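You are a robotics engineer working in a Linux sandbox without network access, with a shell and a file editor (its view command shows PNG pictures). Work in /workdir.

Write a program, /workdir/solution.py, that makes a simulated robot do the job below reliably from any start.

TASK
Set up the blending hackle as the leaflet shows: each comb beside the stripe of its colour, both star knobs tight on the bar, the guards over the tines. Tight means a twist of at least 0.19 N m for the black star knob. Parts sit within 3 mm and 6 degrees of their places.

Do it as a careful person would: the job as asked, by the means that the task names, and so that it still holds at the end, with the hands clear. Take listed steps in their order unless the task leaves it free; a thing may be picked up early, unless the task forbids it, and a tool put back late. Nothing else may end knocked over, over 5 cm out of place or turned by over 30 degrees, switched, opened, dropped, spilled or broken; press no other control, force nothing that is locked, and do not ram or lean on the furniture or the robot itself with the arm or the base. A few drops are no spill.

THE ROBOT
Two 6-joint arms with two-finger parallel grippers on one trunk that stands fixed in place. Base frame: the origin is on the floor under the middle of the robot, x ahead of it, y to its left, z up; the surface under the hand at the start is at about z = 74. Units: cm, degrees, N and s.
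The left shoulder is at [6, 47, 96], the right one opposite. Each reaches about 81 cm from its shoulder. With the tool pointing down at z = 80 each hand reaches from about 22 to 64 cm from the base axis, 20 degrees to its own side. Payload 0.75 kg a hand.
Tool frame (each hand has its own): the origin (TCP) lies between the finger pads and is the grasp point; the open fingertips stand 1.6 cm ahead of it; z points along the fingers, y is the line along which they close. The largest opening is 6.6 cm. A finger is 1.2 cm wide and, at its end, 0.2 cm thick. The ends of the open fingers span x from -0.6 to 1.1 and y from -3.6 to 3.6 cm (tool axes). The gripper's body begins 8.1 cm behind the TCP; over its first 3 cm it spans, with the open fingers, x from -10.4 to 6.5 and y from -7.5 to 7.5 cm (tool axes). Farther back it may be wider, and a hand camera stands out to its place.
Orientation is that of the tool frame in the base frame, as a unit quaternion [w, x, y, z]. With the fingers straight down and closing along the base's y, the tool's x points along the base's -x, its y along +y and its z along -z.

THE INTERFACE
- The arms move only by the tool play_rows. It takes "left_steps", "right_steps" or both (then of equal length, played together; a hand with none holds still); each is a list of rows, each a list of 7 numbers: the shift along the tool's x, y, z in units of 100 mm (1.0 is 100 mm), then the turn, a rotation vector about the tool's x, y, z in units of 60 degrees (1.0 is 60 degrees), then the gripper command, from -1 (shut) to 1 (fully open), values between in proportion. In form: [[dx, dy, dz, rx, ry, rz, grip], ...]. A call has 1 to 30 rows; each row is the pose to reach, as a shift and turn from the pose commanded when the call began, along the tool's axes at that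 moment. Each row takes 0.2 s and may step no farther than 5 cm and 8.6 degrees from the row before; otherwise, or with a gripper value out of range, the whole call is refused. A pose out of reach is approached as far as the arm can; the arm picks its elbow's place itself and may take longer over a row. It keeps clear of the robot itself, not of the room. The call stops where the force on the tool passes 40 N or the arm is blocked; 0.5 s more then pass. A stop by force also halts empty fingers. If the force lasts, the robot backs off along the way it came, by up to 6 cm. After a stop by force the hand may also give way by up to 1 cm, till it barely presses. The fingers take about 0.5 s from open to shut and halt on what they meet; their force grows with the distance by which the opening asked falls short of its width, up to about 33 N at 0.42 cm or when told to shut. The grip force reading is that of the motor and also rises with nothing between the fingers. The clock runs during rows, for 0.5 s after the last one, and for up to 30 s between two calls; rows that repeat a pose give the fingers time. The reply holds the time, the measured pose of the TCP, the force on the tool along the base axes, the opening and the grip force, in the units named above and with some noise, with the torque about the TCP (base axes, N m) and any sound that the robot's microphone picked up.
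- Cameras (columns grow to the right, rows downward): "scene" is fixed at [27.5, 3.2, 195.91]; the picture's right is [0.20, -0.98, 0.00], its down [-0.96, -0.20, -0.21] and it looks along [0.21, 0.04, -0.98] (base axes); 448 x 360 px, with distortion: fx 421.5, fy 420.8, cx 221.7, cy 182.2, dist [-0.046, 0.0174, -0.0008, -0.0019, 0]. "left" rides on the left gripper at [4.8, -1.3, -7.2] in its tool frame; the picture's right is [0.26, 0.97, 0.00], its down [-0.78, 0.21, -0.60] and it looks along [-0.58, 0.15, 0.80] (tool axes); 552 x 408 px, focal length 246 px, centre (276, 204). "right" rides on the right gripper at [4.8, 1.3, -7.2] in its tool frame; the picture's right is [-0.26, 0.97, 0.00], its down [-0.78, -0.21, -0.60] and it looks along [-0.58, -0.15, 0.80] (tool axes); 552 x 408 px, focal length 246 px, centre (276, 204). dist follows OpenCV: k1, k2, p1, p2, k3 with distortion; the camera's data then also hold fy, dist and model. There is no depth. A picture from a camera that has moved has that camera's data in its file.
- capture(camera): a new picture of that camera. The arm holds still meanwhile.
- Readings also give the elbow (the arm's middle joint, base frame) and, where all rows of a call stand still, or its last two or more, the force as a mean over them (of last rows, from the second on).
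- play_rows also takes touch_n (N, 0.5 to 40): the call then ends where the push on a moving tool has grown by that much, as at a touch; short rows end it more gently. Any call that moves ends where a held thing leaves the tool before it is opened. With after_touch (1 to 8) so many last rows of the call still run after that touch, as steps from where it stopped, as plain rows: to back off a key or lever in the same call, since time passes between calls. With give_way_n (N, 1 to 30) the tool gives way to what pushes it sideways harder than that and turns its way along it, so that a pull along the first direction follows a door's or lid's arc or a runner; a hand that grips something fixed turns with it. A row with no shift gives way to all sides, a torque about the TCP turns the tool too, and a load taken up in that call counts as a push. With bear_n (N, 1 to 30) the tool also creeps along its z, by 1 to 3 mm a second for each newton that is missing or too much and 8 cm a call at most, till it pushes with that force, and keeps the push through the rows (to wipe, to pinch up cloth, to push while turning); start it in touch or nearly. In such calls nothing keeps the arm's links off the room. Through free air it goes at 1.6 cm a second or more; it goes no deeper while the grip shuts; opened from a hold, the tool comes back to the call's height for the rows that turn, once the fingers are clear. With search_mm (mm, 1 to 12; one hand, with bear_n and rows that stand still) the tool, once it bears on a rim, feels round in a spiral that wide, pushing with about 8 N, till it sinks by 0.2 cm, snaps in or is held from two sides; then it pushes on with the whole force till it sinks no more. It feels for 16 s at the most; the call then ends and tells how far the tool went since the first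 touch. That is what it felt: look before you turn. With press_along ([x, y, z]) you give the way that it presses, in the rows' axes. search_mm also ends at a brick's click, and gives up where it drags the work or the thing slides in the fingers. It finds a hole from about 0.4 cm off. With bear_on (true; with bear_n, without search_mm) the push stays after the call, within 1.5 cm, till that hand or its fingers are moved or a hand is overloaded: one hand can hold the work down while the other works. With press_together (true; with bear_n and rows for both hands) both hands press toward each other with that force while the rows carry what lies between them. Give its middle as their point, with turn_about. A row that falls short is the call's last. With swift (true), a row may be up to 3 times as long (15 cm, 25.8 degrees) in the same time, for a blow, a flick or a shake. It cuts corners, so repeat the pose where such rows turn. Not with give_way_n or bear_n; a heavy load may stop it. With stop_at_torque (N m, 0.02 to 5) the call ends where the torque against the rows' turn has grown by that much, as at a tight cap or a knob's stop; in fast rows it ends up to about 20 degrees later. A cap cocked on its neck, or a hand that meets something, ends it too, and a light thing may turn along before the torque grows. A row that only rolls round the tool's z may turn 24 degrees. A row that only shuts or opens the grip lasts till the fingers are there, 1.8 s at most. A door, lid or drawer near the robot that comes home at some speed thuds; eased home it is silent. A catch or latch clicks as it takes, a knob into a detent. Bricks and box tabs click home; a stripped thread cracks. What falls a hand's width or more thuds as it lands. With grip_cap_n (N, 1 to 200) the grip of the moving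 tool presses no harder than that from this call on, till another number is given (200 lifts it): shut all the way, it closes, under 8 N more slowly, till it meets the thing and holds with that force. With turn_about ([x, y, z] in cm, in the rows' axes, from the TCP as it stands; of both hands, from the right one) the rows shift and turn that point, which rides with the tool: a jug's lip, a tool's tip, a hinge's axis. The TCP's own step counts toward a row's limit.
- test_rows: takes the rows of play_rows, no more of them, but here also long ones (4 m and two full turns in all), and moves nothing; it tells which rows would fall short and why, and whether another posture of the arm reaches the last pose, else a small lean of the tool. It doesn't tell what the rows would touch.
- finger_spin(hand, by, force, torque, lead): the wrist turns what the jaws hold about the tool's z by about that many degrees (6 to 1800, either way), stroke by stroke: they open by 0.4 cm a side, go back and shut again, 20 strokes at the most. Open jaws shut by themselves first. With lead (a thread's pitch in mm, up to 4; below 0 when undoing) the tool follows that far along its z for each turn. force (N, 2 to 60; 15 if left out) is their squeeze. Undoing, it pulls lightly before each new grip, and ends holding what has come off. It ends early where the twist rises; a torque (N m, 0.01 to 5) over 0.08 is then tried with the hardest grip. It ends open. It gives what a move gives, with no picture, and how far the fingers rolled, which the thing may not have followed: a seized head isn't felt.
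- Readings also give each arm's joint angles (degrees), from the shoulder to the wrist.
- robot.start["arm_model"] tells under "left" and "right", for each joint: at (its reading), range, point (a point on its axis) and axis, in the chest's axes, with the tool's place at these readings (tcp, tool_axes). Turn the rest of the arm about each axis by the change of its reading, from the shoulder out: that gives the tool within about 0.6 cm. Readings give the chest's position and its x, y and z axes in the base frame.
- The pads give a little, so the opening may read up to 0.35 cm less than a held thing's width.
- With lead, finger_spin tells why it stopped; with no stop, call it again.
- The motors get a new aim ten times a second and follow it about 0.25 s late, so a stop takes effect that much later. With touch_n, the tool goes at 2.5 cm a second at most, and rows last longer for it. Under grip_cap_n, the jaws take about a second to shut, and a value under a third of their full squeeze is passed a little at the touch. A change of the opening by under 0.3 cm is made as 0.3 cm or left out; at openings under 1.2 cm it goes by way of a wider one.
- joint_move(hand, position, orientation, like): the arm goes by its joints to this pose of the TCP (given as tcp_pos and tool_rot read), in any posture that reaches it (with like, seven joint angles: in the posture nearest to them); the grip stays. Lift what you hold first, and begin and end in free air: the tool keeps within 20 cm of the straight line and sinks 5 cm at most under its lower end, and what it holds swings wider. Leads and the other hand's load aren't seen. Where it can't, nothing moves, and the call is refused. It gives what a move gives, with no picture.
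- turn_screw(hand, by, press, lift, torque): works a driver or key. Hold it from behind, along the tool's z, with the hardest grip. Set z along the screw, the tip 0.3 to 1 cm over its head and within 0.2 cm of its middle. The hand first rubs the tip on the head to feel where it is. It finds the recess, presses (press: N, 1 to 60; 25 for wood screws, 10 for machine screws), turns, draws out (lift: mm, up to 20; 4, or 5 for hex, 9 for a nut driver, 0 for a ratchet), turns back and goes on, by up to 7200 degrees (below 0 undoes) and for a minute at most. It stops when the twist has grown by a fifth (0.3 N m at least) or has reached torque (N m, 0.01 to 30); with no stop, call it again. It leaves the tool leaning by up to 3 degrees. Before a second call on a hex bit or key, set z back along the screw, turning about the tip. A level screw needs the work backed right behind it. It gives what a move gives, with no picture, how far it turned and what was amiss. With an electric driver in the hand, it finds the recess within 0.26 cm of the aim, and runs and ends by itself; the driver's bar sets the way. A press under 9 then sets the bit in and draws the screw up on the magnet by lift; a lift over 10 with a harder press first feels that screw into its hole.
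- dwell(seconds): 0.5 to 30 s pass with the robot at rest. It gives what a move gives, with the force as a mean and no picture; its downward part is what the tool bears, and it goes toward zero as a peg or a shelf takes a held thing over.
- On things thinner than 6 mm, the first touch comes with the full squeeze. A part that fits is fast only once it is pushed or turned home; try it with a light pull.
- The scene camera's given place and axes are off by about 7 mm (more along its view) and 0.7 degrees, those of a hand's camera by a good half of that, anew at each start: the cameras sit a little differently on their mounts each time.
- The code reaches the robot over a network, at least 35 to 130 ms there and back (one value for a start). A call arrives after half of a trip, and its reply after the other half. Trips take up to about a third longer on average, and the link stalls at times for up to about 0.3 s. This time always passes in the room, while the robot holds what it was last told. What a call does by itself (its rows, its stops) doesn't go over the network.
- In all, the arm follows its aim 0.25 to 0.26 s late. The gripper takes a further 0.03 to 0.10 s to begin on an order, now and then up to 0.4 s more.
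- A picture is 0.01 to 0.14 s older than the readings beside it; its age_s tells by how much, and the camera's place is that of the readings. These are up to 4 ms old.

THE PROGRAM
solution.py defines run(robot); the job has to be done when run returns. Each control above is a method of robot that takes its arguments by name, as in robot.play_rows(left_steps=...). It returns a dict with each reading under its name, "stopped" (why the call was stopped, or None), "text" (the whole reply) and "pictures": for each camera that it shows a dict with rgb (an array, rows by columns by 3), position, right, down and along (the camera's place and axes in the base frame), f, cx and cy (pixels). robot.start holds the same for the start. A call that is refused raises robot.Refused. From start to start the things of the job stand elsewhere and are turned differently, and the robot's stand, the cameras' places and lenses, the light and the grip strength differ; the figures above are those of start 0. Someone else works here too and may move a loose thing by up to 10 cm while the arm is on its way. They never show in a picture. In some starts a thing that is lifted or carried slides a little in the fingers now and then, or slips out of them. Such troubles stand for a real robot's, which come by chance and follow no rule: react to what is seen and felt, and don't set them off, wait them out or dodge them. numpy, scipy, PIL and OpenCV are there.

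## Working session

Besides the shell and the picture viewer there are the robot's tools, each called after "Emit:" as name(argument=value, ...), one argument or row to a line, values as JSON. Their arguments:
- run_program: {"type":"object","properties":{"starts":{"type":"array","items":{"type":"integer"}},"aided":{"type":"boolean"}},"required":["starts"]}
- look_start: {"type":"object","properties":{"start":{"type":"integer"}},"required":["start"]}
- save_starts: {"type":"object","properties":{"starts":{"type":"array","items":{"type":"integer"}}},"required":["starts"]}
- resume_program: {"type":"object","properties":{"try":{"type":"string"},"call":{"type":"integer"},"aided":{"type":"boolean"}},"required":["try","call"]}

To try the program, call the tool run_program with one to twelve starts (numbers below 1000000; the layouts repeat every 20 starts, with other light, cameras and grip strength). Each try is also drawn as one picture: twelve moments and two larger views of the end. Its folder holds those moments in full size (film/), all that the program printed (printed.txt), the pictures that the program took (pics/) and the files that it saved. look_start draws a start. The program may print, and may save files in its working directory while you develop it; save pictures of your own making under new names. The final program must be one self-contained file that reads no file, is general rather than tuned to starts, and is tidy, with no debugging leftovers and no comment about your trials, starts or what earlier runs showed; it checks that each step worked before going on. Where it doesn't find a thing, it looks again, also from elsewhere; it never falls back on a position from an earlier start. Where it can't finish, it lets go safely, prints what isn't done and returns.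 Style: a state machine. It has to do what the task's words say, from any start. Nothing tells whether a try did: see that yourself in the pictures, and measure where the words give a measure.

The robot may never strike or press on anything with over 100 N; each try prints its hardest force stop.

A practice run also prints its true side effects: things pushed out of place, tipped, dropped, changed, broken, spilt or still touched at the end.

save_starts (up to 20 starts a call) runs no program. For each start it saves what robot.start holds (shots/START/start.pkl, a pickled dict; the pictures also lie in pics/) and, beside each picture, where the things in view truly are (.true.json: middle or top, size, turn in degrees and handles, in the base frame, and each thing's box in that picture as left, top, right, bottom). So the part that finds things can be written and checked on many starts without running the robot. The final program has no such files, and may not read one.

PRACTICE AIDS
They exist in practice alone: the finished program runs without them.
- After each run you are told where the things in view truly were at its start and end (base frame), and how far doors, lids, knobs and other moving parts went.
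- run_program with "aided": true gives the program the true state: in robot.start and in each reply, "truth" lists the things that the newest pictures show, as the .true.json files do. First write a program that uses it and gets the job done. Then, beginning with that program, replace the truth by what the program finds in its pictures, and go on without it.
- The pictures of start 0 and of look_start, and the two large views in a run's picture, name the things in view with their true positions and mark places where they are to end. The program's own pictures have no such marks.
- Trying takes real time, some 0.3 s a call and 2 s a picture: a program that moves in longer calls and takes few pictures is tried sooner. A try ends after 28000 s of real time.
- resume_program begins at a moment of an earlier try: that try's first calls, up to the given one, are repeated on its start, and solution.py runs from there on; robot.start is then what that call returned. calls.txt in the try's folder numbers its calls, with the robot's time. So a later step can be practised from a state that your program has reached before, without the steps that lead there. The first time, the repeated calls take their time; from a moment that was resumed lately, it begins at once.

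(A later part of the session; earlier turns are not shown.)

```bash
cd /workdir && cat src/50_room.py && cat src/60_tow.py && cat dev/hooks.py dev/sum.sh build.sh
```

```text
# ------------------------------------------------------------------ what is where

WORK_DEPTH = 35.0  # things are put no farther than this behind the table's edge
STAND = np.linspace((20, -70, 83.5), (20, 70, 83.5), 141)  # the front edge of the robot's own stand, with a margin
GROUND = Plan((10, -80), (90, 70), 0.25)
LOOKOUTS = [((29, 35, 106), 0, 10), ((42, 52, 104), -90, 0), ((42, 35, 104), -90, 0), ((38, 17, 104), -90, 5)]


def lookout(arm, number, survey=0):
    """Where a hand looks from; each further survey does so from somewhere else."""
    point, heading, lean = LOOKOUTS[number]
    swing = np.sin(2.0 * survey)
    point = np.add(point, [4 * swing, 3 * np.sin(3.7 * survey), -3 * abs(swing)])
    return hand_pose(point * [1, arm.side, 1], (heading + 12 * swing) * arm.side, lean)


class Room:
    """The table and the things on it, as the hand cameras have shown them."""

    def __init__(self, robot):
        self.arms = self.left, self.right = Arm(robot, "left"), Arm(robot, "right")
        self.calibration = Calibration(self.arms)
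        self.edge = self.wall = None  # the table's front edge, and its right end
        self.block = self.bare = None
        self.surveys = 0
        self.trays, self.loose, self.fitted = {}, [], []

    @property
    def front(self):
        """Where the table begins to be of use: at its edge, or clear of the robot's stand."""
        return max(self.edge, STAND[0, 0] + 3.5)

    def things(self, but=()):
        """Pose and kind of all that rests on the table, leaving out the given parts and kinds."""
        found = [(pose, TRAY, None) for pose in self.trays.values()] + [(p.pose, p.kind, p) for p in self.loose]
        if self.block is not None:
            found += [(self.block, BLOCK, None)] + [(self.block @ p.pose, p.kind, p) for p in self.fitted]
        return [(pose, kind) for pose, kind, part in found if kind not in but and (part is None or part not in but)]

    def screens(self, but=()):
        held = [(arm.pose @ arm.hold, arm.part.kind) for arm in self.arms if arm.part and arm.part not in but]
        return [(pose, kind.bodies) for pose, kind in self.things([TRAY, *but]) + held]

    def obstacles(self, but=()):
        return np.vstack([STAND, *(apply(pose, kind.skin) for pose, kind in self.things(but))])

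    def in_tray(self, pose):
        offsets = [apply(inverse(tray), pose[:3, 3])[:2] for tray in self.trays.values()]
        return any((np.abs(offset) < TRAY_SIZE / 2).all() for offset in offsets)

    def open_ground(self, but=(), bare=False):
        """A function that tells how far level points, given as complex numbers, lie from the things.

        With bare, all that was not seen to be the table's bare top counts as a thing too."""
        free = self.bare.copy() if bare else np.ones_like(self.bare)
        for pose, kind in self.things(but):
            GROUND.paint(free, apply(pose, kind.skin), 0)
        gaps = GROUND.cell * np.subtract(*(cv2.distanceTransform(mask, cv2.DIST_L2, 5) for mask in (free, 1 - free)))
        return lambda points: gaps[GROUND.cells(points.real, points.imag)]

    def free_spots(self, kind, wish):
        """Costs and poses in which a part can stand free on the table; the roomiest and nearest to the wish first."""
        steps, half = np.arange(-30.0, 31.0), (kind.size[0] - kind.size[1]) / 2
        offsets, gap, spots = np.add.outer(steps, 1j * steps).ravel(), self.open_ground(bare=True), {}
        centres = complex(*wish[:2, 3]) + offsets
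        for yaw in yaw_of(wish) + np.array([0, 8, -8, 16, -16]):
            spine = np.linspace(-half, half, 2 + int(2 * half)) * np.exp(1j * np.radians(yaw))
            room = gap(centres[:, None] + spine).min(1) - kind.size[1] / 2
            beyond = np.maximum(centres.real + spine.real.max() - self.front - WORK_DEPTH, 0)
            costs = np.abs(offsets) + 0.15 * abs(yaw - yaw_of(wish)) + 6 * np.maximum(2.0 - room, 0) + 10 * beyond
            for k in np.flatnonzero((room >= 0.4) & (centres.real > STAND[0, 0] + 8)):
                cell = np.round(offsets[k] / 2.5)
                spots[cell] = min(spots.get(cell, (np.inf,)), (costs[k], centres[k].real, centres[k].imag, yaw))
        return [(cost, flat(x, y, TABLE + kind.height, yaw)) for cost, x, y, yaw in sorted(spots.values())]

    def see_block(self, view):
        """Finds the block in the view. Gives its pose as this view has it, or None."""
        screens, fit = self.screens([BLOCK]), None
        if self.block is not None:
            fit = fit_pose([view], block_model, self.block, [1, 1, 0.5, 2, 2, 3], NEAR, screens)
            if fit.share < 0.75:
                fit = fit_pose([view], block_model, self.block, [2, 2, 1, 3, 3, 5], (16, *WIDE), screens)
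        searched = fit is None or fit.share < 0.7
        if searched:
            fit = best_fit([view], block_model, search_block([view]), [3, 3, 1.5, 4, 4, 8], WIDE)
            fit = fit_pose([view], block_model, with_blue_left(view, fit.pose), [1, 1, 1, 3, 3, 3], NEAR, screens)
        if fit.share < 0.7 or fit.count < (40 if searched else 12):
            return None
        if "block" not in self.calibration.marks:
            self.calibration.add("block", flat(*fit.pose[:2, 3], BLOCK_TOP, yaw_of(fit.pose)))
        self.calibration.loosen("block", 0.03, 0.07)
        seen = self.calibration.update("block", view, fit)
        self.block = self.calibration.place("block")
        return fit_pose([view], block_model, seen, [0.5, 0.5, 0.2, 0.2, 0.2, 1], (2, 1.5),
                        self.screens([BLOCK]), self.block).pose

    def see_tray(self, view, side):
        name, sigma, fit = f"tray {side}", [3, 3, 1.5, 3, 3, 5], None
        if side in self.trays:
            fit = fit_pose([view], tray_model, self.trays[side], sigma, WIDE)
        if fit is None or fit.share < 0.6:
            fit = fit_pose([view], tray_model, search_tray([view], side)[1], sigma, WIDE)
        if fit.share > 0.6 and fit.count > 40:
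            if side not in self.trays:
                self.calibration.add(name, flat(*fit.pose[:2, 3], TRAY_TOP, yaw_of(fit.pose)))
            self.calibration.update(name, view, fit)
            self.trays[side] = self.calibration.place(name)

    def look_round(self):
        """Looks over the whole table from both sides, finds the block and the trays anew and gives the views."""
        views = []
        for number in range(len(LOOKOUTS)):
            last = number == len(LOOKOUTS) - 1
            for arms in ([[arm] for arm in self.arms] if last else [self.arms]):
                drive({arm: arm.route([lookout(arm, number, self.surveys)], straight=False) for arm in arms})
                for arm in arms:
                    views.append(arm.view())
                    if number == 0 and self.edge is None:
                        arm.balance(views[-1])
                    if not last:
                        self.see_tray(views[-1], arm.side)
                    if number > 0:
                        self.see_block(views[-1])
                    if last:
                        arm.go(lookout(arm, number - 1), straight=False)
        self.surveys += 1
        if self.block is None:
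            raise Trouble("the block is not to be seen")
        self.trays = {side: self.calibration.place(f"tray {side}") for side in self.trays}
        for view in views:
            view.move_to(view.arm.pose_at(view.angles) @ view.arm.mount)
        self.edge = self.edge or search_border(views, (12, -45), (48, 45), 0)
        self.wall = self.wall or search_border(views, (self.edge + 2, -82), (self.edge + 36, -54), 1)
        return views

    def take_stock(self, views):
        """Finds the bare ground and the loose parts in the views."""
        known, self.loose = self.loose, []
        for view in views:
            view.hide(self.screens())
        self.bare = (GROUND.layer(views, "table", TABLE, unseen=-1) > -0.3).astype(np.uint8)
        GROUND.paint(self.bare, apply(self.block, box(BLOCK_LENGTH + 4, BLOCK_WIDTH + 4, 0, 1).corners), 1)
        self.bare = cv2.morphologyEx(self.bare, cv2.MORPH_CLOSE, disc(1 / GROUND.cell))
        self.bare[GROUND.grid[..., 0] < self.edge + 0.5] = 0
        for kind in (BLUE_COMB, RED_COMB, BAR, GUARD, KNOB):
            hints = [part.pose for part in known if part.kind in kind.forms]
            for spot in [self.spot, self.spot_fallen] if kind is GUARD else [self.spot]:
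                wanted = len(self.empty_seats(kind)) - len(self.parts(kind))
                if wanted > 0:
                    guesses = [*hints, *kind.search(views, (self.edge + 0.5, -66), (self.edge + 46, 58))]
                    parts = spot(kind, views, guesses)[:wanted]
                    self.loose += parts
                    for view in views:
                        view.hide([(part.pose, part.kind.bodies) for part in parts])

    @staticmethod
    def best_views(kind, views, pose):
        points = apply(pose, kind.model(np.array([0.0, 10.0, 30.0]))[:, :3])
        return sorted(views, key=lambda view: -view.shows(points).mean() / np.linalg.norm(view.eye - pose[:3, 3]))[:3]

    def spot(self, kind, views, guesses):
        """The loose parts of a kind that these views show near the guesses, the surest first."""
        fits = [max((kind.fit(view, guess, NEAR) for view in self.best_views(kind, views, guess)), key=Fit.worth)
                for guess in guesses]
        parts = []
        for fit in sorted(fits, key=Fit.worth, reverse=True):
            part = Part(kind, fit.pose if kind.falls and toppled(fit.pose) else level(fit.pose))
            if fit.share > kind.sure_far and fit.count > 12 and not any(part.overlaps(other) for other in parts):
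                parts.append(part)
        return parts

    def spot_fallen(self, kind, views, guesses):
        """At most one guard that may lie any way. Much fits in one view, so the other views have to bear it out."""
        scores = []
        for guess in guesses:
            for fit in (kind.fit_fallen(view, guess) for view in self.best_views(kind, views, guess)):
                if fit.share > 0.7 and fit.count > 40:
                    witnesses, model = self.best_views(fit.kind, views, fit.pose), fit.kind.model
                    part = Part(fit.kind, fit_pose(witnesses, model, fit.pose, [2, 2, 2, 6, 8, 6], WIDE).pose)
                    shares = [fit_pose([view], model, part.pose, [0.2] * 3 + [1] * 3).share for view in witnesses]
                    scores += [(np.mean(shares), part)] * (not any(part.overlaps(other) for other in self.parts(kind)))
        score, part = max(scores, key=lambda score: score[0], default=(0, None))
        return [part] * int(score > 0.74)

    def parts(self, kind):
        return [part for part in self.loose if part.kind in kind.forms]

    def sitter(self, kind, seat):
        return next((part for part in self.fitted if part.kind is kind and apart(seat, part.pose) < 1), None)

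    def empty_seats(self, kind):
        return [seat for seat in SEATS[kind] if not self.sitter(kind, seat)]


# ------------------------------------------------------------------ planning the block's way

SAFE = 87.8  # a hand and what it holds clear everything above this height
LEAN, BAR_LEAN = 12.0, 22.0  # of the fingers; leaning away from the tines keeps them off these
STROKE = 38.0  # a knob is turned from this far before the block's axis to this far past it
BAR_GRIP, GUARD_GRIP = 10.6, 5.5  # how far from their middles these are held
RELAY = 10.8  # how far behind the block's middle the hands pass things to each other


class Tow:
    """Plans the pulls on the block's studs that bring it to where both arms can work on it.

    Level points and directions are complex numbers here."""

    STEP, SWING = 2.0, 25.0  # cm of a step; how far from the pulled stud the block pivots
    OUTLINE = np.r_[np.add.outer(np.linspace(-14.7, 14.7, 25), [5j, -5j]).ravel(),
                    np.add.outer(np.linspace(-5j, 5j, 9), [14.7, -14.7]).ravel()]

    def __init__(self, room, but=()):
        self.room, self.gap = room, room.open_ground([BLOCK, *but])

    @staticmethod
    def overreach(arm, tips, z, heading, lean=LEAN):
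        back, up = (HAND + TIPS[2, 3]) * np.array([np.sin(np.radians(lean)), np.cos(np.radians(lean))])
        return np.hypot(np.abs(tips - back * heading - complex(*arm.shoulder[:2])), z + up - arm.shoulder[2]) - 58.5

    def fault(self, centre, axis):
        """By how many cm the block misses a good place for the work."""
        left, right = self.room.arms
        axis = np.where(axis.imag < 0, -axis, axis)
        outline, relay = centre[:, None] + axis[:, None] * self.OUTLINE, centre - 1j * RELAY * axis
        faults = [self.room.front + 1.2 - outline.real.min(1), 1.2 - self.gap(outline).min(1),
                  self.overreach(right, relay, TABLE, axis, 28),
                  self.overreach(left, relay + BAR_GRIP * axis, SAFE, -axis, BAR_LEAN),
                  self.overreach(right, relay - BAR_GRIP * axis, SAFE, axis, BAR_LEAN)]
        for side in (1, -1):
            row, stroke = centre + side * 1j * POCKET_Y * axis, np.exp(side * 1j * np.radians(STROKE))
            faults += [self.overreach(left, row + POCKET_X[0] * axis, BLOCK_TOP + 7, -axis, 30),
                       self.overreach(right, row - GUARD_GRIP * axis, SAFE + 1.5, axis),
                       self.overreach(left, centre + STUD_X * axis, BLOCK_TOP + 4, -axis * stroke),
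                       self.overreach(right, centre - STUD_X * axis, BLOCK_TOP + 4, axis * stroke)]
        return np.linalg.norm(np.maximum(faults, 0), axis=0)

    def plan(self):
        """The fault that the best series of pulls leaves, and its first pull: arm, stud, heading, length."""
        block, edge = self.room.block, self.room.front
        centre, axis = np.array([complex(*block[:2, 3])]), np.array([complex(*block[:2, 0])])
        outline = centre + axis * self.OUTLINE
        least_gap = min(self.gap(outline).min() - 0.25, 0.3)
        front, rear = min(outline.real.min(), edge) - 0.3, max(outline.real.max() + 0.3, edge + WORK_DEPTH)
        pulls = np.array(list(itertools.product((1, -1), (1, -1), range(0, 360, 15))))
        cost, first = np.zeros(1), np.zeros((1, 4))
        fault = self.fault(centre, axis)[0]
        best = 3 * fault, fault, None
        for depth in range(5 if fault > 0.9 else 0):
            spare = min(depth, 1)  # later pulls keep off the limits, so that they are still possible in their turn
            node, pull = np.divmod(np.arange(len(centre) * len(pulls)), len(pulls))
            state, reached = (centre[node], axis[node], cost[node] + 1, first[node], pulls[pull]), []
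            for length in self.STEP * np.arange(1, 9):
                centre, axis, cost, first, pull = state
                side, end, heading = pull.T
                way, stud = np.exp(1j * np.radians(heading)), centre + end * STUD_X * axis
                radial = stud - (SHOULDER[0] + 1j * side * SHOULDER[1])
                outward = (way * radial.conj()).real / np.abs(radial)
                lean = 2.8 * np.maximum(np.abs(radial) + self.STEP * np.maximum(outward, 0) - 58.5, 0)
                axis = axis * np.exp(1j * end * self.STEP * (way / axis).imag / self.SWING)
                centre = stud + self.STEP * way - end * STUD_X * axis
                outline = centre[:, None] + axis[:, None] * self.OUTLINE
                gap = self.gap(outline).min(1)
                cost = cost + self.STEP * (0.05 + 0.008 * lean * np.abs(outward) + 0.3 * np.maximum(outward, 0)
                                           + 0.15 * np.maximum(1.5 - gap, 0)
                                           + 0.3 * np.maximum(edge + 1 - outline.real.min(1), 0))
                first = first if depth else np.c_[pull, np.full(len(pull), length)]
                fine = ((lean + 3 * spare < 35) & ((lean + 3 * spare) * np.abs(outward) < 25)
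                        & (outward + spare / 10 < 0.75) & (gap - spare / 2 > least_gap)
                        & (outline.real.min(1) - spare / 2 > front) & (outline.real.max(1) + spare / 2 < rear))
                state = [values[fine] for values in (centre, axis, cost, first, pull)]
                reached.append(state)
            centre, axis, cost, first, _ = (np.concatenate(values) for values in zip(*reached))
            if len(centre) == 0:
                break
            fault = self.fault(centre, axis)
            winner = (cost + 3 * fault).argmin()
            if cost[winner] + 3 * fault[winner] < best[0]:
                best = cost[winner] + 3 * fault[winner], fault[winner], first[winner]
            order = np.argsort(cost + 0.6 * fault)
            cells = np.c_[centre.real / 1.2, centre.imag / 1.2, np.angle(axis ** 2, deg=True) / 9][order].round()
            keep = order[np.sort(np.unique(cells, axis=0, return_index=True)[1])[:500]]
            centre, axis, cost, first = centre[keep], axis[keep], cost[keep], first[keep]
        return best[1:]

# ---- dev hooks
import pickle as _pickle, time as _time, traceback as _tb, sys as _sys, copyreg as _cr
np.set_printoptions(linewidth=220, suppress=True, precision=2)
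_logf = None
_T0 = _time.time()
VIEWS = []; FITS = []
STOP = globals().get('STOP')
def LOG(*a):
    global _logf
    if _logf is None: _logf = open(globals().get('LOGNAME', 'log.txt'), 'w')
    print(*a, file=_logf, flush=True)
class Recorder:
    def __init__(s, robot):
        s._r = robot; s.start = robot.start; s.Refused = robot.Refused; s.n = 0
        s._f = open('replies.pkl', 'wb') if getattr(robot, 'replay', False) is not True else None
        s._dump(('start', {}, dict(robot.start)))
    def _dump(s, x):
        if s._f: _pickle.dump(x, s._f); s._f.flush()
    def __getattr__(s, k):
        def call(**kw):
            try: rep = getattr(s._r, k)(**kw)
            except s.Refused as e:
                s._dump((k, kw, str(e))); LOG('REFUSED', k, e); raise
            s.n += 1; s._dump((k, kw, dict(rep)))
            if k not in ('play_rows', 'capture') or rep.get('stopped'): LOG('#%d' % s.n, 'STOP', k, {a: b for a, b in kw.items() if 'steps' not in a}, rep['text'].split('\n')[0][:300])
            if 'sound' in rep['text'] or 'heard' in rep['text']: LOG('#%d' % s.n, 'SOUND', [l for l in rep['text'].split('\n') if 'sound' in l or 'heard' in l])
            return rep
        return call
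_drive, _view, _grip, _fit = drive, Arm.view, grip, fit_pose
def drive(paths, free=True, **o):
    r = _drive(paths, free, **o)
    for s, path in paths.items():
        want = s.pose_at(path[-1])
        LOG('    #%d t%.0f' % (s.robot.n, s.reply['clock']), s.name[0], 'rows', len(path), 'tip', s.tips, 'miss', s.tips - (want @ TIPS)[:3, 3], 'lean %.0f' % (180 - tilt_of(s.pose)), 'w', s.width, 'F', s.reply[s.name + '_contact_force'], '' if free else 'push %s twist %.2f' % (s.push(), s.twist()))
    return r
def _view2(s, picture=None):
    v = _view(s, picture); v.n = s.robot.n; v.width = s.width
    if getattr(s.robot._r, 'replay', False) is True: VIEWS.append(v)
    if 'JOB' in globals() and globals().get('VIEWFILE', s.robot._f):
        import zlib
        fr = _sys._getframe(1); chain = []; loc = {}
        while fr:
            chain.append(fr.f_code.co_name)
            for k in ('seat', 'rim', 'rest'):
                if k in fr.f_locals: loc.setdefault(k, fr.f_locals[k])
            for k in ('part', 'knob'):
                if isinstance(fr.f_locals.get(k), Part): loc.setdefault('part', id(fr.f_locals[k]))
            fr = fr.f_back
        with open(globals().get('VIEWFILE', 'views.pkl'), 'ab') as f: _pickle.dump((v.n, s.name, [c for c in chain if c not in ('outer', '<dictcomp>')][:4], loc, zlib.compress(_pickle.dumps(_state(JOB)))), f)
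    return v
def fit_pose(views, model, pose, sigma, reaches=(6, 4, 3, 2, 1.5), screens=(), prior=None, contrast=5.0):
    f = _fit(views, model, pose, sigma, reaches, screens, prior, contrast); f.views, f.model, f.screens, f.guess = views, model, screens, pose
    return f
def grip(arms, opening):
    _grip(arms, opening)
    for s in arms: LOG('    #%d grip' % s.robot.n, s.name[0], '%.1f' % opening, '->', s.width, s.reply[s.name + '_grip_force'])
Arm.view = _view2
def _P(p): return '%s yaw %.0f tilt %.0f' % (p[:3, 3], yaw_of(p), tilt_of(p))
def _watch(cls, name, tell):
    """logs a method's local variables when it ends"""
    inner = getattr(cls, name)
    def outer(*a, **k):
        got = {}
        def prof(fr, ev, arg):
            if ev == 'return' and fr.f_code is inner.__code__: got.update(fr.f_locals)
        def tr(fr, ev, arg):
            if fr.f_code is inner.__code__:
                fr.f_trace_lines = False
                def loc(fr, ev, arg):
                    if ev == 'return': got.update(fr.f_locals)
                    return loc
                _sys.settrace(lambda *x: None); return loc
        old = _sys.gettrace(); _sys.settrace(tr); r = None
        try:
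            r = inner(*a, **k); return r
        finally:
            _sys.settrace(old)
            try:
                L = type('L', (), got); f = got.get('fit'); v = got.get('view')
                if f is not None and v is not None and VIEWS: FITS.append((name, v, f))
                LOG('  ' + name, '#%d%s' % (v.n, v.arm.name[0]) if v is not None else '', 'share %.2f n %d' % (f.share, f.count) if f is not None else '', tell(L, r))
            except Exception as e: LOG('  ' + name, 'log failed', repr(e))
    setattr(cls, name, outer)
_watch(Room, 'see_block', lambda L, r: 'NONE' if r is None else '%s surprise %.0f resid %s' % (_P(L.self.block), 0, difference(L.self.block, L.seen)))
_watch(Room, 'see_tray', lambda L, r: _P(L.fit.pose) + ' surprise %.0f' % getattr(L.self.calibration, 'surprise', -1))
_watch(Room, 'spot', lambda L, r: L.kind.name + ' edge %.1f ' % L.self.edge + ''.join('\n      %s %.2f %d' % (_P(f.pose), f.share, f.count) for f in L.fits) + '\n      -> %d' % len(r))
_watch(Room, 'spot_fallen', lambda L, r: ''.join('\n      %s %s support %.2f' % (f.kind.name, _P(f.pose), s) for s, f in L.scores) + ' guesses %s' % [(*q[:2, 3].round().tolist(), round(yaw_of(q))) for q in L.guesses] + '\n      -> %d' % len(r))
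_watch(Hands, 'roll_over', lambda L, r: 'ROLL angle %d form %s seen %s off %s' % (L.angle, L.form.name, L.form.name, difference(L.pose, L.fit.pose)))
_watch(Hands, 'meeting', lambda L, r: 'MEET %s ease %.1f' % (_P(L.best), L.ease(L.best)))
_watch(Hands, 'sight', lambda L, r: '%s %s off %s' % (L.fit.kind.name, _P(L.fit.pose), difference(L.part.pose, L.fit.pose)))
_watch(Hands, 'see_held', lambda L, r: '%s moved %s' % (L.kind.name, difference(L.arm.taken, L.arm.hold)))
_watch(Hands, 'aim', lambda L, r: 'MISS %s' % (' '.join(str(L.self.miss(*x)) for x in r.items()) + (' split %.2f' % np.ptp(list(L.misses.values()))) * (len(r) > 1) if r else None))
_watch(Hands, 'centre', lambda L, r: 'CENTRE %d %s' % (L._, ' '.join(str(L.self.miss(*x)) for x in L.goals.items())))
_watch(Hands, 'lower', lambda L, r: 'LOWER %s attempt %d %s' % (L.self.holders()[0].part.kind.name, L.attempt, ' '.join(str(L.self.miss(*x)) for x in L.goals.items())))
_watch(Hands, 'seated', lambda L, r: 'CONFIRM %s %s shares %s views %d %s' % (L.kind.name, r is not None, np.array(L.shares), len(L.views), difference(L.view.block @ L.seat, L.fit.pose)))
_watch(KnobKind, 'fit_seated', lambda L, r: 'KNOB %.2f %d z %.2f' % (r.share, r.count, r.pose[2, 3] - 80.6))
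_watch(GuardKind, 'follow', lambda L, r: 'FOLLOW roll %.1f moved %s tips %s' % (np.degrees(L.pose[2, 1]), difference(L.pose, L.fit.pose), apply(inverse(GUARD.plumb(L.fit.pose)), L.view.arm.tips)))
_watch(Job, 'adjust', lambda L, r: 'ADJUST way %d leads %s now x %.2f roll %.1f' % (L.way, np.array(list(L.guard.leads.values())), L.guard.pose[0, 3], np.degrees(GUARD.facing(L.self.block @ L.guard.pose, L.arm)[2, 1])))
_watch(Job, 'tighten', lambda L, r: 'TIGHT height %.2f' % L.height)
_watch(Arm, 'feel', lambda L, r: 'FEEL %s %s' % (L.self.tips, L.self.reply['text'].split('\n')[-1][:300]))
_watch(Job, 'pull', lambda L, r: 'PULL %s lean %d gone %.1f' % (np.array([L.side, L.end, L.heading, L.length]), L.lean, getattr(L, 'gone', -1)))
_watch(Job, 'askew', lambda L, r: 'ASKEW %d %s' % (len(r), [(p.pose[:2, 3], round(float(np.degrees(p.pose[1, 2])), 1), p.tries) for p in L.self.fitted if p.kind is GUARD]) if any(p.kind is GUARD for p in L.self.fitted) else '')
_watch(Tow, 'plan', lambda L, r: 'fault %.1f %s' % r)
for _n, _t in globals().get('WATCH', {}).items(): _watch(*_n, _t)
_step = Job.step
class _Pick(_pickle.Pickler):
    def persistent_id(s, o):
        if isinstance(o, Recorder): return 'robot'
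        if isinstance(o, Kind): return o.name
        if isinstance(o, type) and o.__name__ in ('Job', 'Arm', 'Part', 'Calibration'): return 'class ' + o.__name__
def _state(j):
    """plain data of a job"""
    parts = {id(p): p for p in j.loose + j.fitted + [a.part for a in j.arms if a.part]}
    def enc(o):
        if isinstance(o, Part): return ('part', id(o))
        if isinstance(o, Kind): return ('kind', o.name)
        if isinstance(o, list): return [enc(x) for x in o]
        return o
    d = lambda o, skip: {k: enc(v) for k, v in vars(o).items() if k not in skip}
    return dict(job=d(j, ('arms', 'left', 'right', 'robot', 'calibration')), arms=[d(a, ('robot', 'reply')) for a in j.arms],
                cal=d(j.calibration, ('arms',)), parts={k: d(p, ()) for k, p in parts.items()})
def _restore(j, st):
    kinds = {f.name: f for k in SEATS for f in k.forms}; parts = {k: Part.__new__(Part) for k in st['parts']}
    def dec(o):
        if isinstance(o, tuple) and len(o) == 2 and isinstance(o[0], str) and o[0] == 'part': return parts[o[1]]
        if isinstance(o, tuple) and len(o) == 2 and isinstance(o[0], str) and o[0] == 'kind': return kinds[o[1]]
        if isinstance(o, list): return [dec(x) for x in o]
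        return o
    for p in parts.values(): Part.__init__(p, None, None)
    for o, d in [(j, st['job']), (j.calibration, st['cal']), *zip(j.arms, st['arms']), *((parts[k], d) for k, d in st['parts'].items())]:
        vars(o).update({k: dec(v) for k, v in d.items()})
    return parts
def _step2(s, state):
    LOG('=== %s #%d t%.0f real %.0f' % (state.name, s.robot.n, max(a.reply['clock'] for a in s.arms), _time.time() - _T0))
    if s.robot._f and state is not State.CHOOSE:
        with open('states.pkl', 'ab') as f: _pickle.dump((s.robot.n, state.name, _state(s)), f)
    if STOP and STOP(s, state): return State.END
    return _step(s, state)
Job.step = _step2
_print = print
def print(*a, **k):
    if 'file' not in k: LOG('!!!', *a)
    _print(*a, **k)
def run(robot):
    global JOB
    r = Recorder(robot)
    try:
        JOB = Job(r)
        if 'RESUME' in globals():
            import base64
            n, name, st = _pickle.loads(base64.b64decode(RESUME)); _restore(JOB, st); r.n = n; state = State[name]
            r.start = dict(r.start, pictures={h: robot.capture(camera=h)['pictures'][h] for h in ('left', 'right')})
            while state is not State.END: state = JOB.step(state)
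        else: JOB.run()
    except Exception as e:
        if type(e).__name__ == 'EndOfReplay': raise
        LOG(_tb.format_exc()); print('EXC', repr(e))
    LOG('real time %.0f' % (_time.time() - _T0))
#!/bin/bash
# sum.sh 'glob' [from state regex] : the main events of runs
for d in /workdir/runs/$1; do echo "#### $(basename $d)"; grep -E "^===|!!!|STOP|SOUND|EXC|Error|TIGHT " $d/log.txt | grep -v "CHOOSE\|stop_at_torque" | sed 's/  */ /g; s/\[ /[/g; s/ t[0-9]* real.*//; s/=== /|/; s/|COMB #/c/; s/|TOW #/t/' | cut -c1-110 | head -${2:-60} | tr '\n' ' ' | sed 's/|CALIBRATE #0 |SURVEY #0 //'; echo; done
#!/bin/bash
# build.sh final | dev [python lines put before the hooks]
cd /workdir
case "$1" in
 final) cat src/[0-9]*.py > solution.py;;
 dev) { cat src/[0-9]*.py; echo; echo "$2"; cat dev/hooks.py; } > solution.py;;
esac
python -m py_compile solution.py
```

```bash
cd /workdir && cat src/40_parts.py && cat dev/ed.py dev/g.py dev/calls.py tmp/f5.py
```

```text
# ------------------------------------------------------------------ the parts

RED_CHANNEL, GREEN_CHANNEL = np.array([1.0, 0, 0]), np.array([0, 1.0, 0])
WARM = np.array([1.0, 0, -1.0])

# The block's frame: origin in the middle of its top, x along it, the blue stripe towards +y.
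BLOCK_TOP, BLOCK_LENGTH, BLOCK_WIDTH = 77.6, 29.0, 9.6
POCKET_X, POCKET_Y, POCKET_DEPTH = (-6.75, -2.25, 2.25, 6.75), 1.7, 1.2
STUD_X, STUD_TOP, STRIPE_Y = 12.2, 2.1, 3.76
BLOCK_ROWS = [(0, 0, BLOCK_LENGTH, BLOCK_WIDTH, RED_CHANNEL, 1), (0, STRIPE_Y, 17.56, 0.88, RED_CHANNEL, -1),
              (0, -STRIPE_Y, 17.56, 0.88, GREEN_CHANNEL, -1),
              *[(x, POCKET_Y, 4.1, 1.91, RED_CHANNEL, -1) for x in POCKET_X],
              *[(x, -POCKET_Y, 4.1, 1.91, GREEN_CHANNEL, -1) for x in POCKET_X]]
STRIPES = {"blue": box(17.56, 0.88, -0.01, 0.01, y=STRIPE_Y), "red": box(17.56, 0.88, -0.01, 0.01, y=-STRIPE_Y)}
WOOD = box(BLOCK_LENGTH, BLOCK_WIDTH, -2.65, 0)
TRAY_TOP, TRAY_FLOOR, TRAY_SIZE, TRAY_RIM = 75.3, 74.6, np.array([33.9, 26.0]), 0.52


def block_model(eye):
    sides = outline_rows([WOOD], eye, WARM)
    return np.vstack([sides[sides[:, 2] < -0.1], *(rectangle_rows(x, y, 0, length, width, colour, eye, sign)
                                                   for x, y, length, width, colour, sign in BLOCK_ROWS)])


def tray_model(eye):
    (length, width), rim = TRAY_SIZE, TRAY_RIM
    outer = outline_rows([box(length, width, TABLE - TRAY_TOP, 0)], eye, WARM)
    rows = [outer]
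    for axis, side in itertools.product((0, 1), (1, -1)):
        inward, half = -side * np.eye(3)[axis], np.r_[TRAY_SIZE / 2 - rim, 0]
        middle, along = -inward * half, np.eye(3)[1 - axis] * half
        middle[2] = TRAY_FLOOR - TRAY_TOP if inward @ (eye - middle) > 0 else 0
        rows.append(edge_rows(middle - along, middle + along, inward, WARM, eye))
    return np.vstack(rows)


def search_block(views):
    plan = Plan((16, -36), (78, 32), 0.4)
    top = [(0, 0, BLOCK_LENGTH, BLOCK_WIDTH, 1.0), (0, STRIPE_Y, 18, 0.9, -1), (0, -STRIPE_Y, 18, 0.9, -1)]
    around = [(0, 0, BLOCK_LENGTH + 6, BLOCK_WIDTH + 6, 1.0), (0, 0, BLOCK_LENGTH, BLOCK_WIDTH, -1.0)]
    layers = [(plan.layer(views, "wood", BLOCK_TOP), top), (plan.layer(views, "table", BLOCK_TOP), around),
              (plan.layer(views, "blue", BLOCK_TOP), [(0, STRIPE_Y, 18, 0.9, 4)]),
              (plan.layer(views, "red", BLOCK_TOP), [(0, -STRIPE_Y, 18, 0.9, 4)])]
    return [flat(x, y, BLOCK_TOP, yaw) for _, x, y, yaw in plan.search(layers, np.arange(-180, 180, 4), 3)]


def with_blue_left(view, block):
    """The block's pose, turned round if its bluer stripe lies on the wrong side."""
    warmth = []
    for y in (STRIPE_Y, -STRIPE_Y):
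        points = apply(block, np.linspace((-8, y, 0), (8, y, 0), 33))
        colours = view.sample(view.rgb, view.project(points))[view.shows(points)] + 8
        warmth.append(np.log(colours[:, 0] / colours[:, 2]).mean() if len(colours) else 0.4)
    return block if warmth[0] < warmth[1] else block @ turn(z=180)


def search_tray(views, side):
    plan = Plan((15, side * 35 - 35), (85, side * 35 + 35), 0.4)
    length, width = TRAY_SIZE
    rim = [(0, 0, length + 0.6, width + 0.6, 2), (0, 0, length - 1.8, width - 1.8, -2)]
    inner = [(0, 0, length - 2, width - 2, 1), (0, 0, length - 7, width - 7, -1)]
    outer = [(0, 0, length + 6, width + 6, 1), (0, 0, length + 1, width + 1, -1)]
    layers = [(plan.layer(views, shade, TRAY_TOP), shape) for shade, shape in
              (("wood", rim), ("grey", inner), ("table", outer))]
    score, x, y, yaw = plan.search(layers, np.arange(-24, 25, 2))[0]
    return score, flat(x, y, TRAY_TOP, yaw)


# A comb's frame: origin between the tines where the fingertips take it, x along the row of tines.
COMB_GRIP, COMB_HEIGHT = 6.7, 9.2
COMB_COLOURS = {"blue": np.array([0.5, -1.5, 1.0]), "red": np.array([0.8, -1.6, 0.8])}
COMB_CORE = [box(3.76, 1.56, 0.12 - COMB_GRIP, 1.1 - COMB_GRIP), box(3.76, 0.66, 1.09 - COMB_GRIP, 3.1 - COMB_GRIP)]
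COMB_SUNK = [box(3.8, 1.6, 1.1 - COMB_GRIP, 1.15 - COMB_GRIP), box(3.82, 0.62, 1.14 - COMB_GRIP, 3.2 - COMB_GRIP)]
COMB_BODIES = [box(4.05, 0.95, 1.2 - COMB_GRIP, 3.25 - COMB_GRIP), box(4.05, 1.85, -COMB_GRIP, 1.25 - COMB_GRIP),
               box(3.7, 0.32, 3.25 - COMB_GRIP, COMB_HEIGHT - COMB_GRIP)]


def comb_model(colour, core=COMB_CORE):
    def model(eye):
        rows = outline_rows(core, eye, COMB_COLOURS[colour], rounding=0.12, spacing=0.007)
        enter, leave = COMB_BODIES[2].pierce(eye, rows[:, :3])
        return rows[enter > leave]
    return model


def comb_search(colour):
    def search(views, low, high):
        plan = Plan(low, high, 0.2)
        layer = plan.layer(views, colour, TRAY_FLOOR + 0.3, TRAY_FLOOR + 1.4, TRAY_FLOOR + 2.5, unseen=-1)
        shape = [(0, 0, 4, 0.9, 1.0), (0, 0, 4.8, 2.2, -0.15)]
        return [flat(x, y, TRAY_FLOOR + COMB_GRIP, yaw)
                for score, x, y, yaw in plan.search([(layer, shape)], np.arange(0, 180, 10), 6, (3, 2)) if score > -0.3]
    return search


# The frames of the bar, a guard and a knob: origin in the middle of the top, x along the part or through a lobe.
BAR_LENGTH, BAR_WIDTH, BAR_HEIGHT = 27.2, 2.3, 1.2
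GUARD_LENGTH, GUARD_WIDTH, GUARD_HEIGHT = 19.2, 1.6, 2.6
GUARD_SLOT = (17.4, 0.58)
GUARD_ROOF, GUARD_WEIGHT = 0.7, 1.7  # how far under its top the slot ends, and its weight acts
KNOB_RADIUS, KNOB_HEIGHT = 1.343, 1.8
BAR_BODIES, BAR_CORE = [box(BAR_LENGTH, BAR_WIDTH, -BAR_HEIGHT, 0)], [box(27.14, 2.24, -1.15, 0)]
GUARD_BODIES = [box(GUARD_LENGTH, GUARD_WIDTH, -GUARD_HEIGHT, 0)]
SIDEWAYS_BODIES = [box(GUARD_LENGTH, GUARD_HEIGHT, -GUARD_WIDTH, 0)]
KNOB_BODIES = [Convex(np.vstack([ring(KNOB_RADIUS, z, 6, phase) for z in (-1.09, -0.08) for phase in (6.2, -6.2)]
                                + [ring(1.23, 0, 12, 15)])), prism(0.68, -KNOB_HEIGHT, -1.08, 12)]


def bar_model(eye):
    holes = [circle_rows(x, 0.39, GREY, eye, False) for x in (STUD_X, -STUD_X)]
    return np.vstack([outline_rows(BAR_CORE, eye, GREY, False), crease_rows(BAR_CORE, eye, GREY), *holes])


def guard_model(eye, bodies=GUARD_BODIES):
    return np.vstack([outline_rows(bodies, eye, GREY, False), crease_rows(bodies, eye, GREY)])


def sideways_model(eye):
    return guard_model(eye, SIDEWAYS_BODIES)


def upturned_model(eye):
    return np.vstack([guard_model(eye), rectangle_rows(0, 0, 0, *GUARD_SLOT, GREY, eye, -1)])


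def hanging_guard_model(eye):
    """The lower edges are easily mistaken for others, and are left out. The ends, which show the roll, count twice."""
    rows = guard_model(eye)
    ends = np.abs(rows[:, 0]) > GUARD_LENGTH / 2 - 0.01
    return np.vstack([rows[ends], rows[ends | (rows[:, 2] > -0.01)]])


def knob_model(eye):
    rows = [outline_rows(KNOB_BODIES, eye, -GREY, spacing=0.007)]
    if unit(eye)[2] > 0.2:
        rows.append(circle_rows(0, 0.338, -GREY, eye))
    return np.vstack(rows)


def disc(radius):
    return cv2.getStructuringElement(cv2.MORPH_ELLIPSE, (2 * int(radius) + 1,) * 2)


def search_bar(views, low, high):
    plan = Plan(low, high, 0.3)
    light, wood, table = (plan.layer(views, shade, TABLE + 2) for shade in ("light", "wood", "table"))
    ridge = np.sqrt(cv2.morphologyEx(light, cv2.MORPH_TOPHAT, disc(2.4 / plan.cell))) - np.maximum(wood, table) / 2
    strip = [(0, 0, BAR_LENGTH, BAR_WIDTH, 1.3), (0, 0, BAR_LENGTH + 4, BAR_WIDTH + 1.5, -0.3)]
    return [flat(x, y, TABLE + 2, yaw) for _, x, y, yaw in plan.search([(ridge, strip)], np.arange(0, 180, 3), 5)]


def search_guards(views, low, high):
    plan = Plan(low, high, 0.25)
    wood = plan.layer(views, "wood", TRAY_TOP + 0.6, TRAY_TOP + 1.5, unseen=-1)
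    light = plan.layer(views, "light", TRAY_TOP + 2, unseen=-1)
    ridge = np.sqrt(cv2.morphologyEx(light, cv2.MORPH_TOPHAT, disc(2 / plan.cell))) + 0.3 * wood
    strip = [(0, 0, GUARD_LENGTH, GUARD_WIDTH, 2), (0, 0, GUARD_LENGTH + 3, GUARD_WIDTH + 1.8, -0.8)]
    return [flat(x, y, TRAY_TOP + GUARD_HEIGHT, yaw)
            for _, x, y, yaw in plan.search([(ridge, strip)], np.arange(0, 180, 3), 6, (9, 2))]


def search_knobs(views, low, high):
    """Spots from which it gets lighter in all directions."""
    plan, spots = Plan(low, high, 0.2), 0
    for view in views:
        light = np.log(cv2.GaussianBlur(plan.layer([view], "light", TRAY_FLOOR + 1.3), (0, 0), 1) + 1.4)
        light[plan.layer([view], "free", TRAY_FLOOR + 1.3) < 0.5] = np.nan
        rises = [np.subtract(*(ndimage.shift(light, radius * way, order=0, cval=np.nan) for radius in (1.9, 0.9)))
                 for way in ring(1 / plan.cell, 0, 12)[:, :2]]
        near = 1 / (1 + (np.linalg.norm(plan.grid - view.eye[:2], axis=2) / 30) ** 4)
        spots = spots + near * np.maximum(np.clip(np.nan_to_num(rises) / 0.2, -1, 1).mean(0), 0) ** 3
    return [flat(x, y, TRAY_FLOOR + KNOB_HEIGHT, 0)
            for score, x, y, _ in plan.search([(spots, [(0, 0, 0.6, 0.6, 1)])], [0], 4) if score > 0.35]


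def search_border(views, low, high, axis):
    """Where the table begins, going along a base axis."""
    plan = Plan(low, high, 0.25)
    table = np.sum([np.clip(plan.layer([view], "table", TABLE), -0.3, 1) for view in views], (0, 2 - axis))
    rise = np.convolve(table, np.repeat([1, -1], 8), "same")
    return low[axis] + plan.cell * (7.5 + rise[8:-8].argmax())


def level(pose):
    return flat(*pose[:3, 3], yaw_of(pose))


def toppled(pose):
    return tilt_of(pose) > 25


class Kind:
    """A sort of thing: its shape, how it is found and fitted in pictures, and how the fingers take it.

    variants are other first guesses for a fit; width is what the shut fingers read on it, depth how far
    under its origin their lowest corners go, and play how much it shifts in them as they shut."""

    symmetry = 180  # the turn about its upright that leaves it the same
    turns = (0, 180)  # the turns about its upright from which the fingers take it
    spare = 1.4  # how much wider than it the fingers open to let go
    falls = ()  # the turns that take it from upright to the ways in which it lies once it has toppled
    sure_far = sure_near = 0.55  # the share of its edges that has to be found, in a survey and from before it
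    sure_still = 0.66  # the share for a fitted one to count as still there

    def __init__(self, name, colour, bodies, model, search=None, variants=(), width=0.0, depth=0.0, play=()):
        self.name, self.colour, self.bodies, self.model, self.search = name, colour, bodies, model, search
        self.variants, self.width, self.depth, self.play = [np.eye(4), *variants], width, depth, play
        self.seated_model, self.forms = model, [self]
        self.skin = np.vstack([np.linspace(a, b, int(np.linalg.norm(b - a) / 0.7) + 2)
                               for body in bodies for a, b, _, _ in body.edges])
        self.size, self.height = np.ptp(self.skin, axis=0), -self.skin[:, 2].min()
        self.middle = bodies[0].corners.mean(0)
        self.opening, self.release = width + 1.4, width + self.spare

    def fills(self, width):
        """Whether shut fingers that read this width may have it between them."""
        return max(self.width - 0.35, 0.05) < width < self.width + 0.35

    def bottom(self, pose):
        return apply(pose, self.skin)[:, 2].min()

    def lying(self, pose, fall):
        """Its pose on the same spot of the same ground, turned from upright by the fall."""
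        result = shift(*apply(pose, self.middle)) @ fall @ shift(*-self.middle)
        return shift(z=self.bottom(pose) - self.bottom(result)) @ result

    def grasps(self, lean, x=0.0, depth=None):
        """Tool poses in the thing's frame."""
        z = 0.55 * np.sin(np.radians(lean)) - (depth or self.depth)
        return [turn(z=angle) @ hand_pose((x, 0, z), 0, lean) for angle in self.turns]

    def righting_grasps(self, pose):
        """For a toppled thing: tool poses in its frame that close along the axis about which it fell."""
        upward, tilt = np.degrees(np.arctan2(pose[2, 1], pose[2, 0])), tilt_of(pose)
        return [shift(*self.middle) @ turn(z=upward) @ turn(y=tilt - lean) @ hand_pose((0, 0, -0.4), heading)
                for heading, most in ((0, LEANS[1]), (180, -LEANS[0])) for lean in np.linspace(0, min(most, tilt), 5)]

    def squared(self, hold):
        """A pose in the tool's frame after the flat pads have shut on the thing and set it straight."""
        tips = TIPS[:3, 3]
        pinched = apply(inverse(hold), tips) * [1, 0, 1] if self.symmetry == 180 else self.middle
        up = unit(hold[:3, 2] * [1, 0, 1])
        along = unit(np.cross(hold[:3, 1] * (1 if self.symmetry < 180 else [0, 1, 0]), up))
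        result = frame(np.c_[along, np.cross(up, along), up], apply(hold, pinched) * [1, 0, 1])
        return result @ shift(*-pinched)

    def tint(self, view, pose, screens=()):
        """From -1 to 1: how well the picture has this kind's colour where the pose puts it."""
        inside = view.cover([(pose, self.bodies[:1])]) & (view.shade("free") > 0) & ~view.cover(screens)
        return view.shade(self.colour)[inside].mean() if inside.any() else -0.5

    def fit(self, view, guess, reaches, screens=(), variants=None):
        """Fits a loose thing of this kind near the guess. Edges round another colour don't count."""
        sigma = [1.5, 1.5, 0.7, 3, 3, min(20, 120 / self.size[0])]
        guesses = [guess @ variant for variant in self.variants[:variants]]
        fit = best_fit([view], self.model, guesses, sigma, reaches, screens, 0.9)
        if self.tint(view, fit.pose, screens) < -0.7:
            fit.share = 0.0
        fit.kind = self
        return fit

    def reconsider(self, view, fit, guess, screens):
        """The fit, or a better one if the thing has fallen over."""
        return fit

    def vantages(self, place, arm):
        """Poses from which the hand may look at it in this place, each with its merit."""
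        foot, heading = apply(place, self.middle), yaw_of(arm.pose @ DOWN)
        return [(flat(*foot, heading + swing) @ hand_pose((-back, side, 0), 0, 10), 1 - abs(swing) / 200)
                for swing, back, side in itertools.product((0, 40, -40, 80, -80), (3, 10), (-7, 0, 7))]

    def fit_seated(self, view, place, screens):
        return fit_pose([view], self.seated_model, place, [0.05, 0.05, 0.05, 0.3, 0.3, 0.5], (3, 2, 1.5), screens)


class KnobKind(Kind):
    symmetry, turns = 60, range(0, 360, 15)
    falls = [turn(z=bearing) @ turn(y=tilt) @ turn(z=bearing) for tilt in (47, 90) for bearing in range(0, 360, 30)]
    falls += [turn(y=180)]

    def reconsider(self, view, fit, guess, screens):
        near, falls = fit.pose if fit.share > 0.3 else guess, [np.eye(4), *self.falls] * (fit.share < 0.85)
        return max([fit, *(self.fit(view, self.lying(near, fall), WIDE, screens, 2) for fall in falls)], key=Fit.worth)

    def fit_seated(self, view, place, screens):
        """It may be turned any way, and be anywhere on its thread."""
        guesses = [place @ shift(z=z) @ turn(z=angle) for z in (0, 0.4, -0.4) for angle in (0, 20, 40)]
        return best_fit([view], self.model, guesses, [0.1, 0.1, 0.2, 1, 1, 20], NEAR, screens, 0.75)


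class GuardForm(Kind):
    """A guard with one of its faces up: its top or, after a fall, its slot or a side. Its frame is on that face."""

    spare, sure_far, sure_near = 0.8, 0.9, 0.78
    # How high over the table its two ends may lie.
    SLOPES = [(1, 1), (2.4, 2.4), (1, 4), (4, 1), (4.5, 4.5), (1, 7), (7, 1), (12, 12)]

    def __init__(self, name, bodies, model, width, depth):
        play = (0.3, 0.05, 0.3, 0.5, 3, 1.5)
        super().__init__(name, "wood", bodies, model, search_guards, LENGTHWISE, width, depth, play)
        face = [np.linspace((-9, y, 0), (9, y, 0), 25) for y in (0.2 * self.size[1], -0.2 * self.size[1])]
        self.skin = np.vstack([self.skin, *face])
        self.opening = min(self.opening, 3.6)

    def rolled(self, angle, form):
        """The frame of another form, turned by this angle about its length, in its own frame."""
        return shift(*self.middle) @ turn(x=angle) @ shift(*-form.middle)

    def along(self, view, pose, heights):
        """Its pose with the ends at these heights, on the line that the given pose has in the picture."""
        a, b = (view.on_level(view.project(apply(pose, [x, 0, -1])), TABLE + z) for x, z in zip((-9, 9), heights))
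        x, y, z = unit(b - a)
        yaw, slope = np.degrees([np.arctan2(y, x), np.arcsin(z)])
        return flat(*(a + b) / 2, yaw) @ turn(y=-slope) @ shift(*-self.middle)

    @staticmethod
    def fit_fallen(view, guess, screens=()):
        """The best fit of any form, at any slope, along the line that the guess has in the picture."""
        best = Fit(guess, 0, 0, None)
        for roll in (0, 25, -25):
            for heights, form in itertools.product(GuardForm.SLOPES, GUARD.forms):
                fit = form.fit(view, form.along(view, guess, heights) @ form.rolled(roll, form), WIDEST, screens)
                if fit.worth() > best.worth() and form.bottom(fit.pose) > TABLE - 1.2:
                    best = fit
            if not 0.65 < best.share < 0.92:
                break
        return best

    def reconsider(self, view, fit, guess, screens):
        """If it has a narrow face up, that is either its top or its slot."""
        if fit.share < 0.9:
            fallen = self.fit_fallen(view, fit.pose if fit.share > 0.5 else guess, screens)
            fit = fallen if fallen.worth() > 1.15 * fit.worth() else fit
        if fit.kind is not SIDEWAYS:
            fit.kind = UPTURNED if self.slot_shows(view, fit.pose, screens) else GUARD
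        return fit

    @staticmethod
    def slot_shows(view, pose, screens):
        """Whether its upper face is much darker along the middle than at the sides."""
        lines = [apply(pose, np.linspace((-8, y, 0), (8, y, 0), 33)) for y in (0, 0.12, -0.12, 0.55, -0.55)]
        shown = np.all([view.shows(line, screens) for line in lines], 0)
        light = np.array([view.sample(view.rgb, view.project(line))[shown] @ GREY + 1 for line in lines])
        return shown.any() and np.median(light[:3].min(0) / light[3:].min(0)) < 0.75


class GuardKind(GuardForm):
    """The upright guard. It hangs on the tips of the tines, and rolls till its weight is under them."""

    def __init__(self):
        super().__init__("guard", GUARD_BODIES, guard_model, 1.5, 1.9)
        self.seated_model = hanging_guard_model

    @staticmethod
    def facing(pose, arm):
        """The same pose with its x pointing away from the arm's shoulder."""
        return pose @ turn(z=180 * (apply(inverse(pose), arm.shoulder)[0] > 0))

    @staticmethod
    def plumb(pose):
        """Where it would hang level on the tines that it hangs on in this pose."""
        return level(pose @ shift(z=-GUARD_WEIGHT)) @ shift(z=GUARD_WEIGHT)

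    def vantages(self, place, arm):
        return [(self.facing(place, arm) @ hand_pose((-back, side, 0), 0, 12), 1 / (back - 10 + abs(side)))
                for back, side in itertools.product((11, 14), (0, 6.5, -6.5))]

    def fit_seated(self, view, place, screens):
        """Bare tines and the things under them have some of the same edges, so most have to be found."""
        guesses = [place @ shift(z=-GUARD_WEIGHT) @ turn(x=roll) @ shift(z=GUARD_WEIGHT)
                   for roll in (0, 5, -5, 10, -10)]
        fit = best_fit([view], self.seated_model, guesses, [0.3, 0.3, 0.05, 5, 0.5, 1], WIDE[1:], screens, 1)
        fit.share *= fit.share > 0.7
        return fit

    def follow(self, view, pose, screens):
        """Its pose as a view from right over it has it. Such a view shows where its top is, but not its roll."""
        guesses = [pose @ shift(y=y) for y in (0, 0.25, -0.25)]
        fit = best_fit([view], self.seated_model, guesses, [0.1, 0.4, 0.15, 0.05, 0.3, 1], WIDE[1:], screens, 1)
        if fit.share < 0.45:
            raise Trouble("the guard is not where it was")
        return fit.pose


class CombKind(Kind):
    sure_still = 0.3  # against its neighbours a comb shows few edges

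    def __init__(self, colour):
        super().__init__(colour + " comb", colour, COMB_BODIES, comb_model(colour), comb_search(colour),
                         [turn(z=25), turn(z=-25)], 0.17, 0.2, (0.12, 0.07, 0.12, 0.7, 1.5, 1))
        self.seated_model = comb_model(colour, COMB_SUNK)

    def fit_seated(self, view, place, screens):
        """An empty pocket has much the same edges, so the colour counts too."""
        fit = super().fit_seated(view, place, screens)
        fit.share *= self.tint(view, fit.pose, screens) > -0.4
        return fit


BLOCK = Kind("block", "wood", [box(BLOCK_LENGTH, BLOCK_WIDTH, TABLE - BLOCK_TOP, -0.02)], block_model)
TRAY = Kind("tray", "grey", [box(*TRAY_SIZE, TABLE - TRAY_TOP, 0)], tray_model)
BLUE_COMB, RED_COMB = CombKind("blue"), CombKind("red")
LENGTHWISE = [shift(x) for x in (0.8, -0.8, 2.2, -2.2)]
BAR = Kind("bar", "grey", BAR_BODIES, bar_model, search_bar, LENGTHWISE, 2.26, 1.25, (0.3, 0.5, 0.5, 2, 3, 3))
GUARD = GuardKind()
UPTURNED = GuardForm("upturned guard", GUARD_BODIES, upturned_model, 1.5, 1.9)
SIDEWAYS = GuardForm("guard on its side", SIDEWAYS_BODIES, sideways_model, 2.5, 1.4)
GUARD.forms = UPTURNED.forms = SIDEWAYS.forms = [GUARD, UPTURNED, SIDEWAYS]
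KNOB = KnobKind("knob", "black", KNOB_BODIES, knob_model, search_knobs,
                [turn(z=20), turn(z=40), *(turn(z=72 * k) @ shift(x=0.8) for k in range(5))], 2.5, 1.6,
                (0.3, 0.3, 0.15, 3, 3, 15))

# Where the parts belong, in the block's frame and in the leaflet's order.
TINE_TOP = COMB_HEIGHT - POCKET_DEPTH
SEATS = {BLUE_COMB: [shift(x, POCKET_Y, COMB_GRIP - POCKET_DEPTH) for x in POCKET_X],
         RED_COMB: [shift(x, -POCKET_Y, COMB_GRIP - POCKET_DEPTH) for x in POCKET_X],
         BAR: [shift(z=BAR_HEIGHT)],
         KNOB: [shift(x, 0, BAR_HEIGHT + KNOB_HEIGHT) for x in (STUD_X, -STUD_X)],
         GUARD: [shift(0, y, TINE_TOP + GUARD_ROOF) for y in (POCKET_Y, -POCKET_Y)]}


class Part:
    """A part with its pose: in the base frame while it is loose, in the block's frame once it is fitted."""

    def __init__(self, kind, pose):
        self.kind, self.pose = kind, pose
        self.tries = 0  # how often a guard was adjusted
        self.leads = {1: -0.04, -1: -0.04}  # how far past its place it is best pushed, to either side

    def overlaps(self, other):
        """Whether two sightings are of the same part. Long parts may lie across each other."""
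        middle = apply(inverse(other.pose) @ self.pose, [self.kind.skin.mean(0)])
        across = self.kind.size[0] > 10 and abs(self.pose[:3, 0] @ other.pose[:3, 0]) < 0.9
        return not across and any(body.distance(middle)[0] < 0.8 for body in other.kind.bodies)

    def on_block(self):
        """Whether a loose part rests as high as it only can on the block."""
        return self.kind.bottom(self.pose) > BLOCK_TOP - POCKET_DEPTH - 0.3
def sub(path, a, b, count=1):
    path='/workdir/'+path; s = open(path).read(); assert a in s, (path, a); open(path, 'w').write(s.replace(a, b, count))
def between(path, a, b, new):
    path='/workdir/'+path; s = open(path).read(); i = s.index(a); j = s.index(b, i) if b else len(s); open(path, 'w').write(s[:i] + new + s[j:])
"""from g import * : the present sources and the dev tools"""
import sys; sys.path.insert(0,'/workdir/dev')
from play import *; from tools import *
g=fresh(); globals().update({k:v for k,v in g.items() if k not in('print','run') and not k.startswith('__')})
def runs(pat): return sorted((d.split('/')[-1] for p in pat.split(',') for d in glob.glob('/workdir/runs/'+p)),key=lambda d:(d[:3],int(d.split('start')[1])))
def D(v,items,scale=2,crop=None,gamma=.8): return draw(g,v,items,scale=scale,crop=crop,gamma=gamma)
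GREEN,REDC,CYAN=(0,255,0),(255,0,0),(0,255,255)
def rep_iter(run):
    f=open(f'/workdir/runs/{run}/replies.pkl','rb'); n=-1
    while True:
        try: k,kw,rep=pickle.load(f)
        except Exception: break
        if isinstance(rep,str): continue
        n+=1; yield n,k,kw,rep
"""calls.py RUN hand first last : the readings of some calls"""
import sys,pickle
run,h,a,b=sys.argv[1],sys.argv[2],int(sys.argv[3]),int(sys.argv[4]); h={'l':'left','r':'right'}[h]
f=open(f'/workdir/runs/{run}/replies.pkl','rb'); n=-1
while n<b:
    try: k,kw,rep=pickle.load(f)
    except Exception: break
    if isinstance(rep,str): continue
    n+=1
    if n>=a and h+'_tcp_pos' in rep:
        extra=[l for l in rep['text'].split('\n') if not l.startswith(('left_','right_','clock','chest'))]
        print(n,k[:4],len(kw.get(h+'_steps',[])),'t%.1f'%rep['clock'],rep[h+'_tcp_pos'],'F',rep[h+'_contact_force'],'J',rep[h+'_joint angles'],'w',rep[h+'_grip_width'],' '.join(extra)[:200])
import sys; sys.path.insert(0,'/workdir/dev')
from g import *
ims=[]; N=[int(a) for a in sys.argv[2:]]
for j,v,loc in moments(g,sys.argv[1],lambda n,c:n in N):
    ims.append(np.clip(v.rgb,0,255).astype('u1')[::-1,::-1][60:,60:500].copy())
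sheet(ims,3)
```

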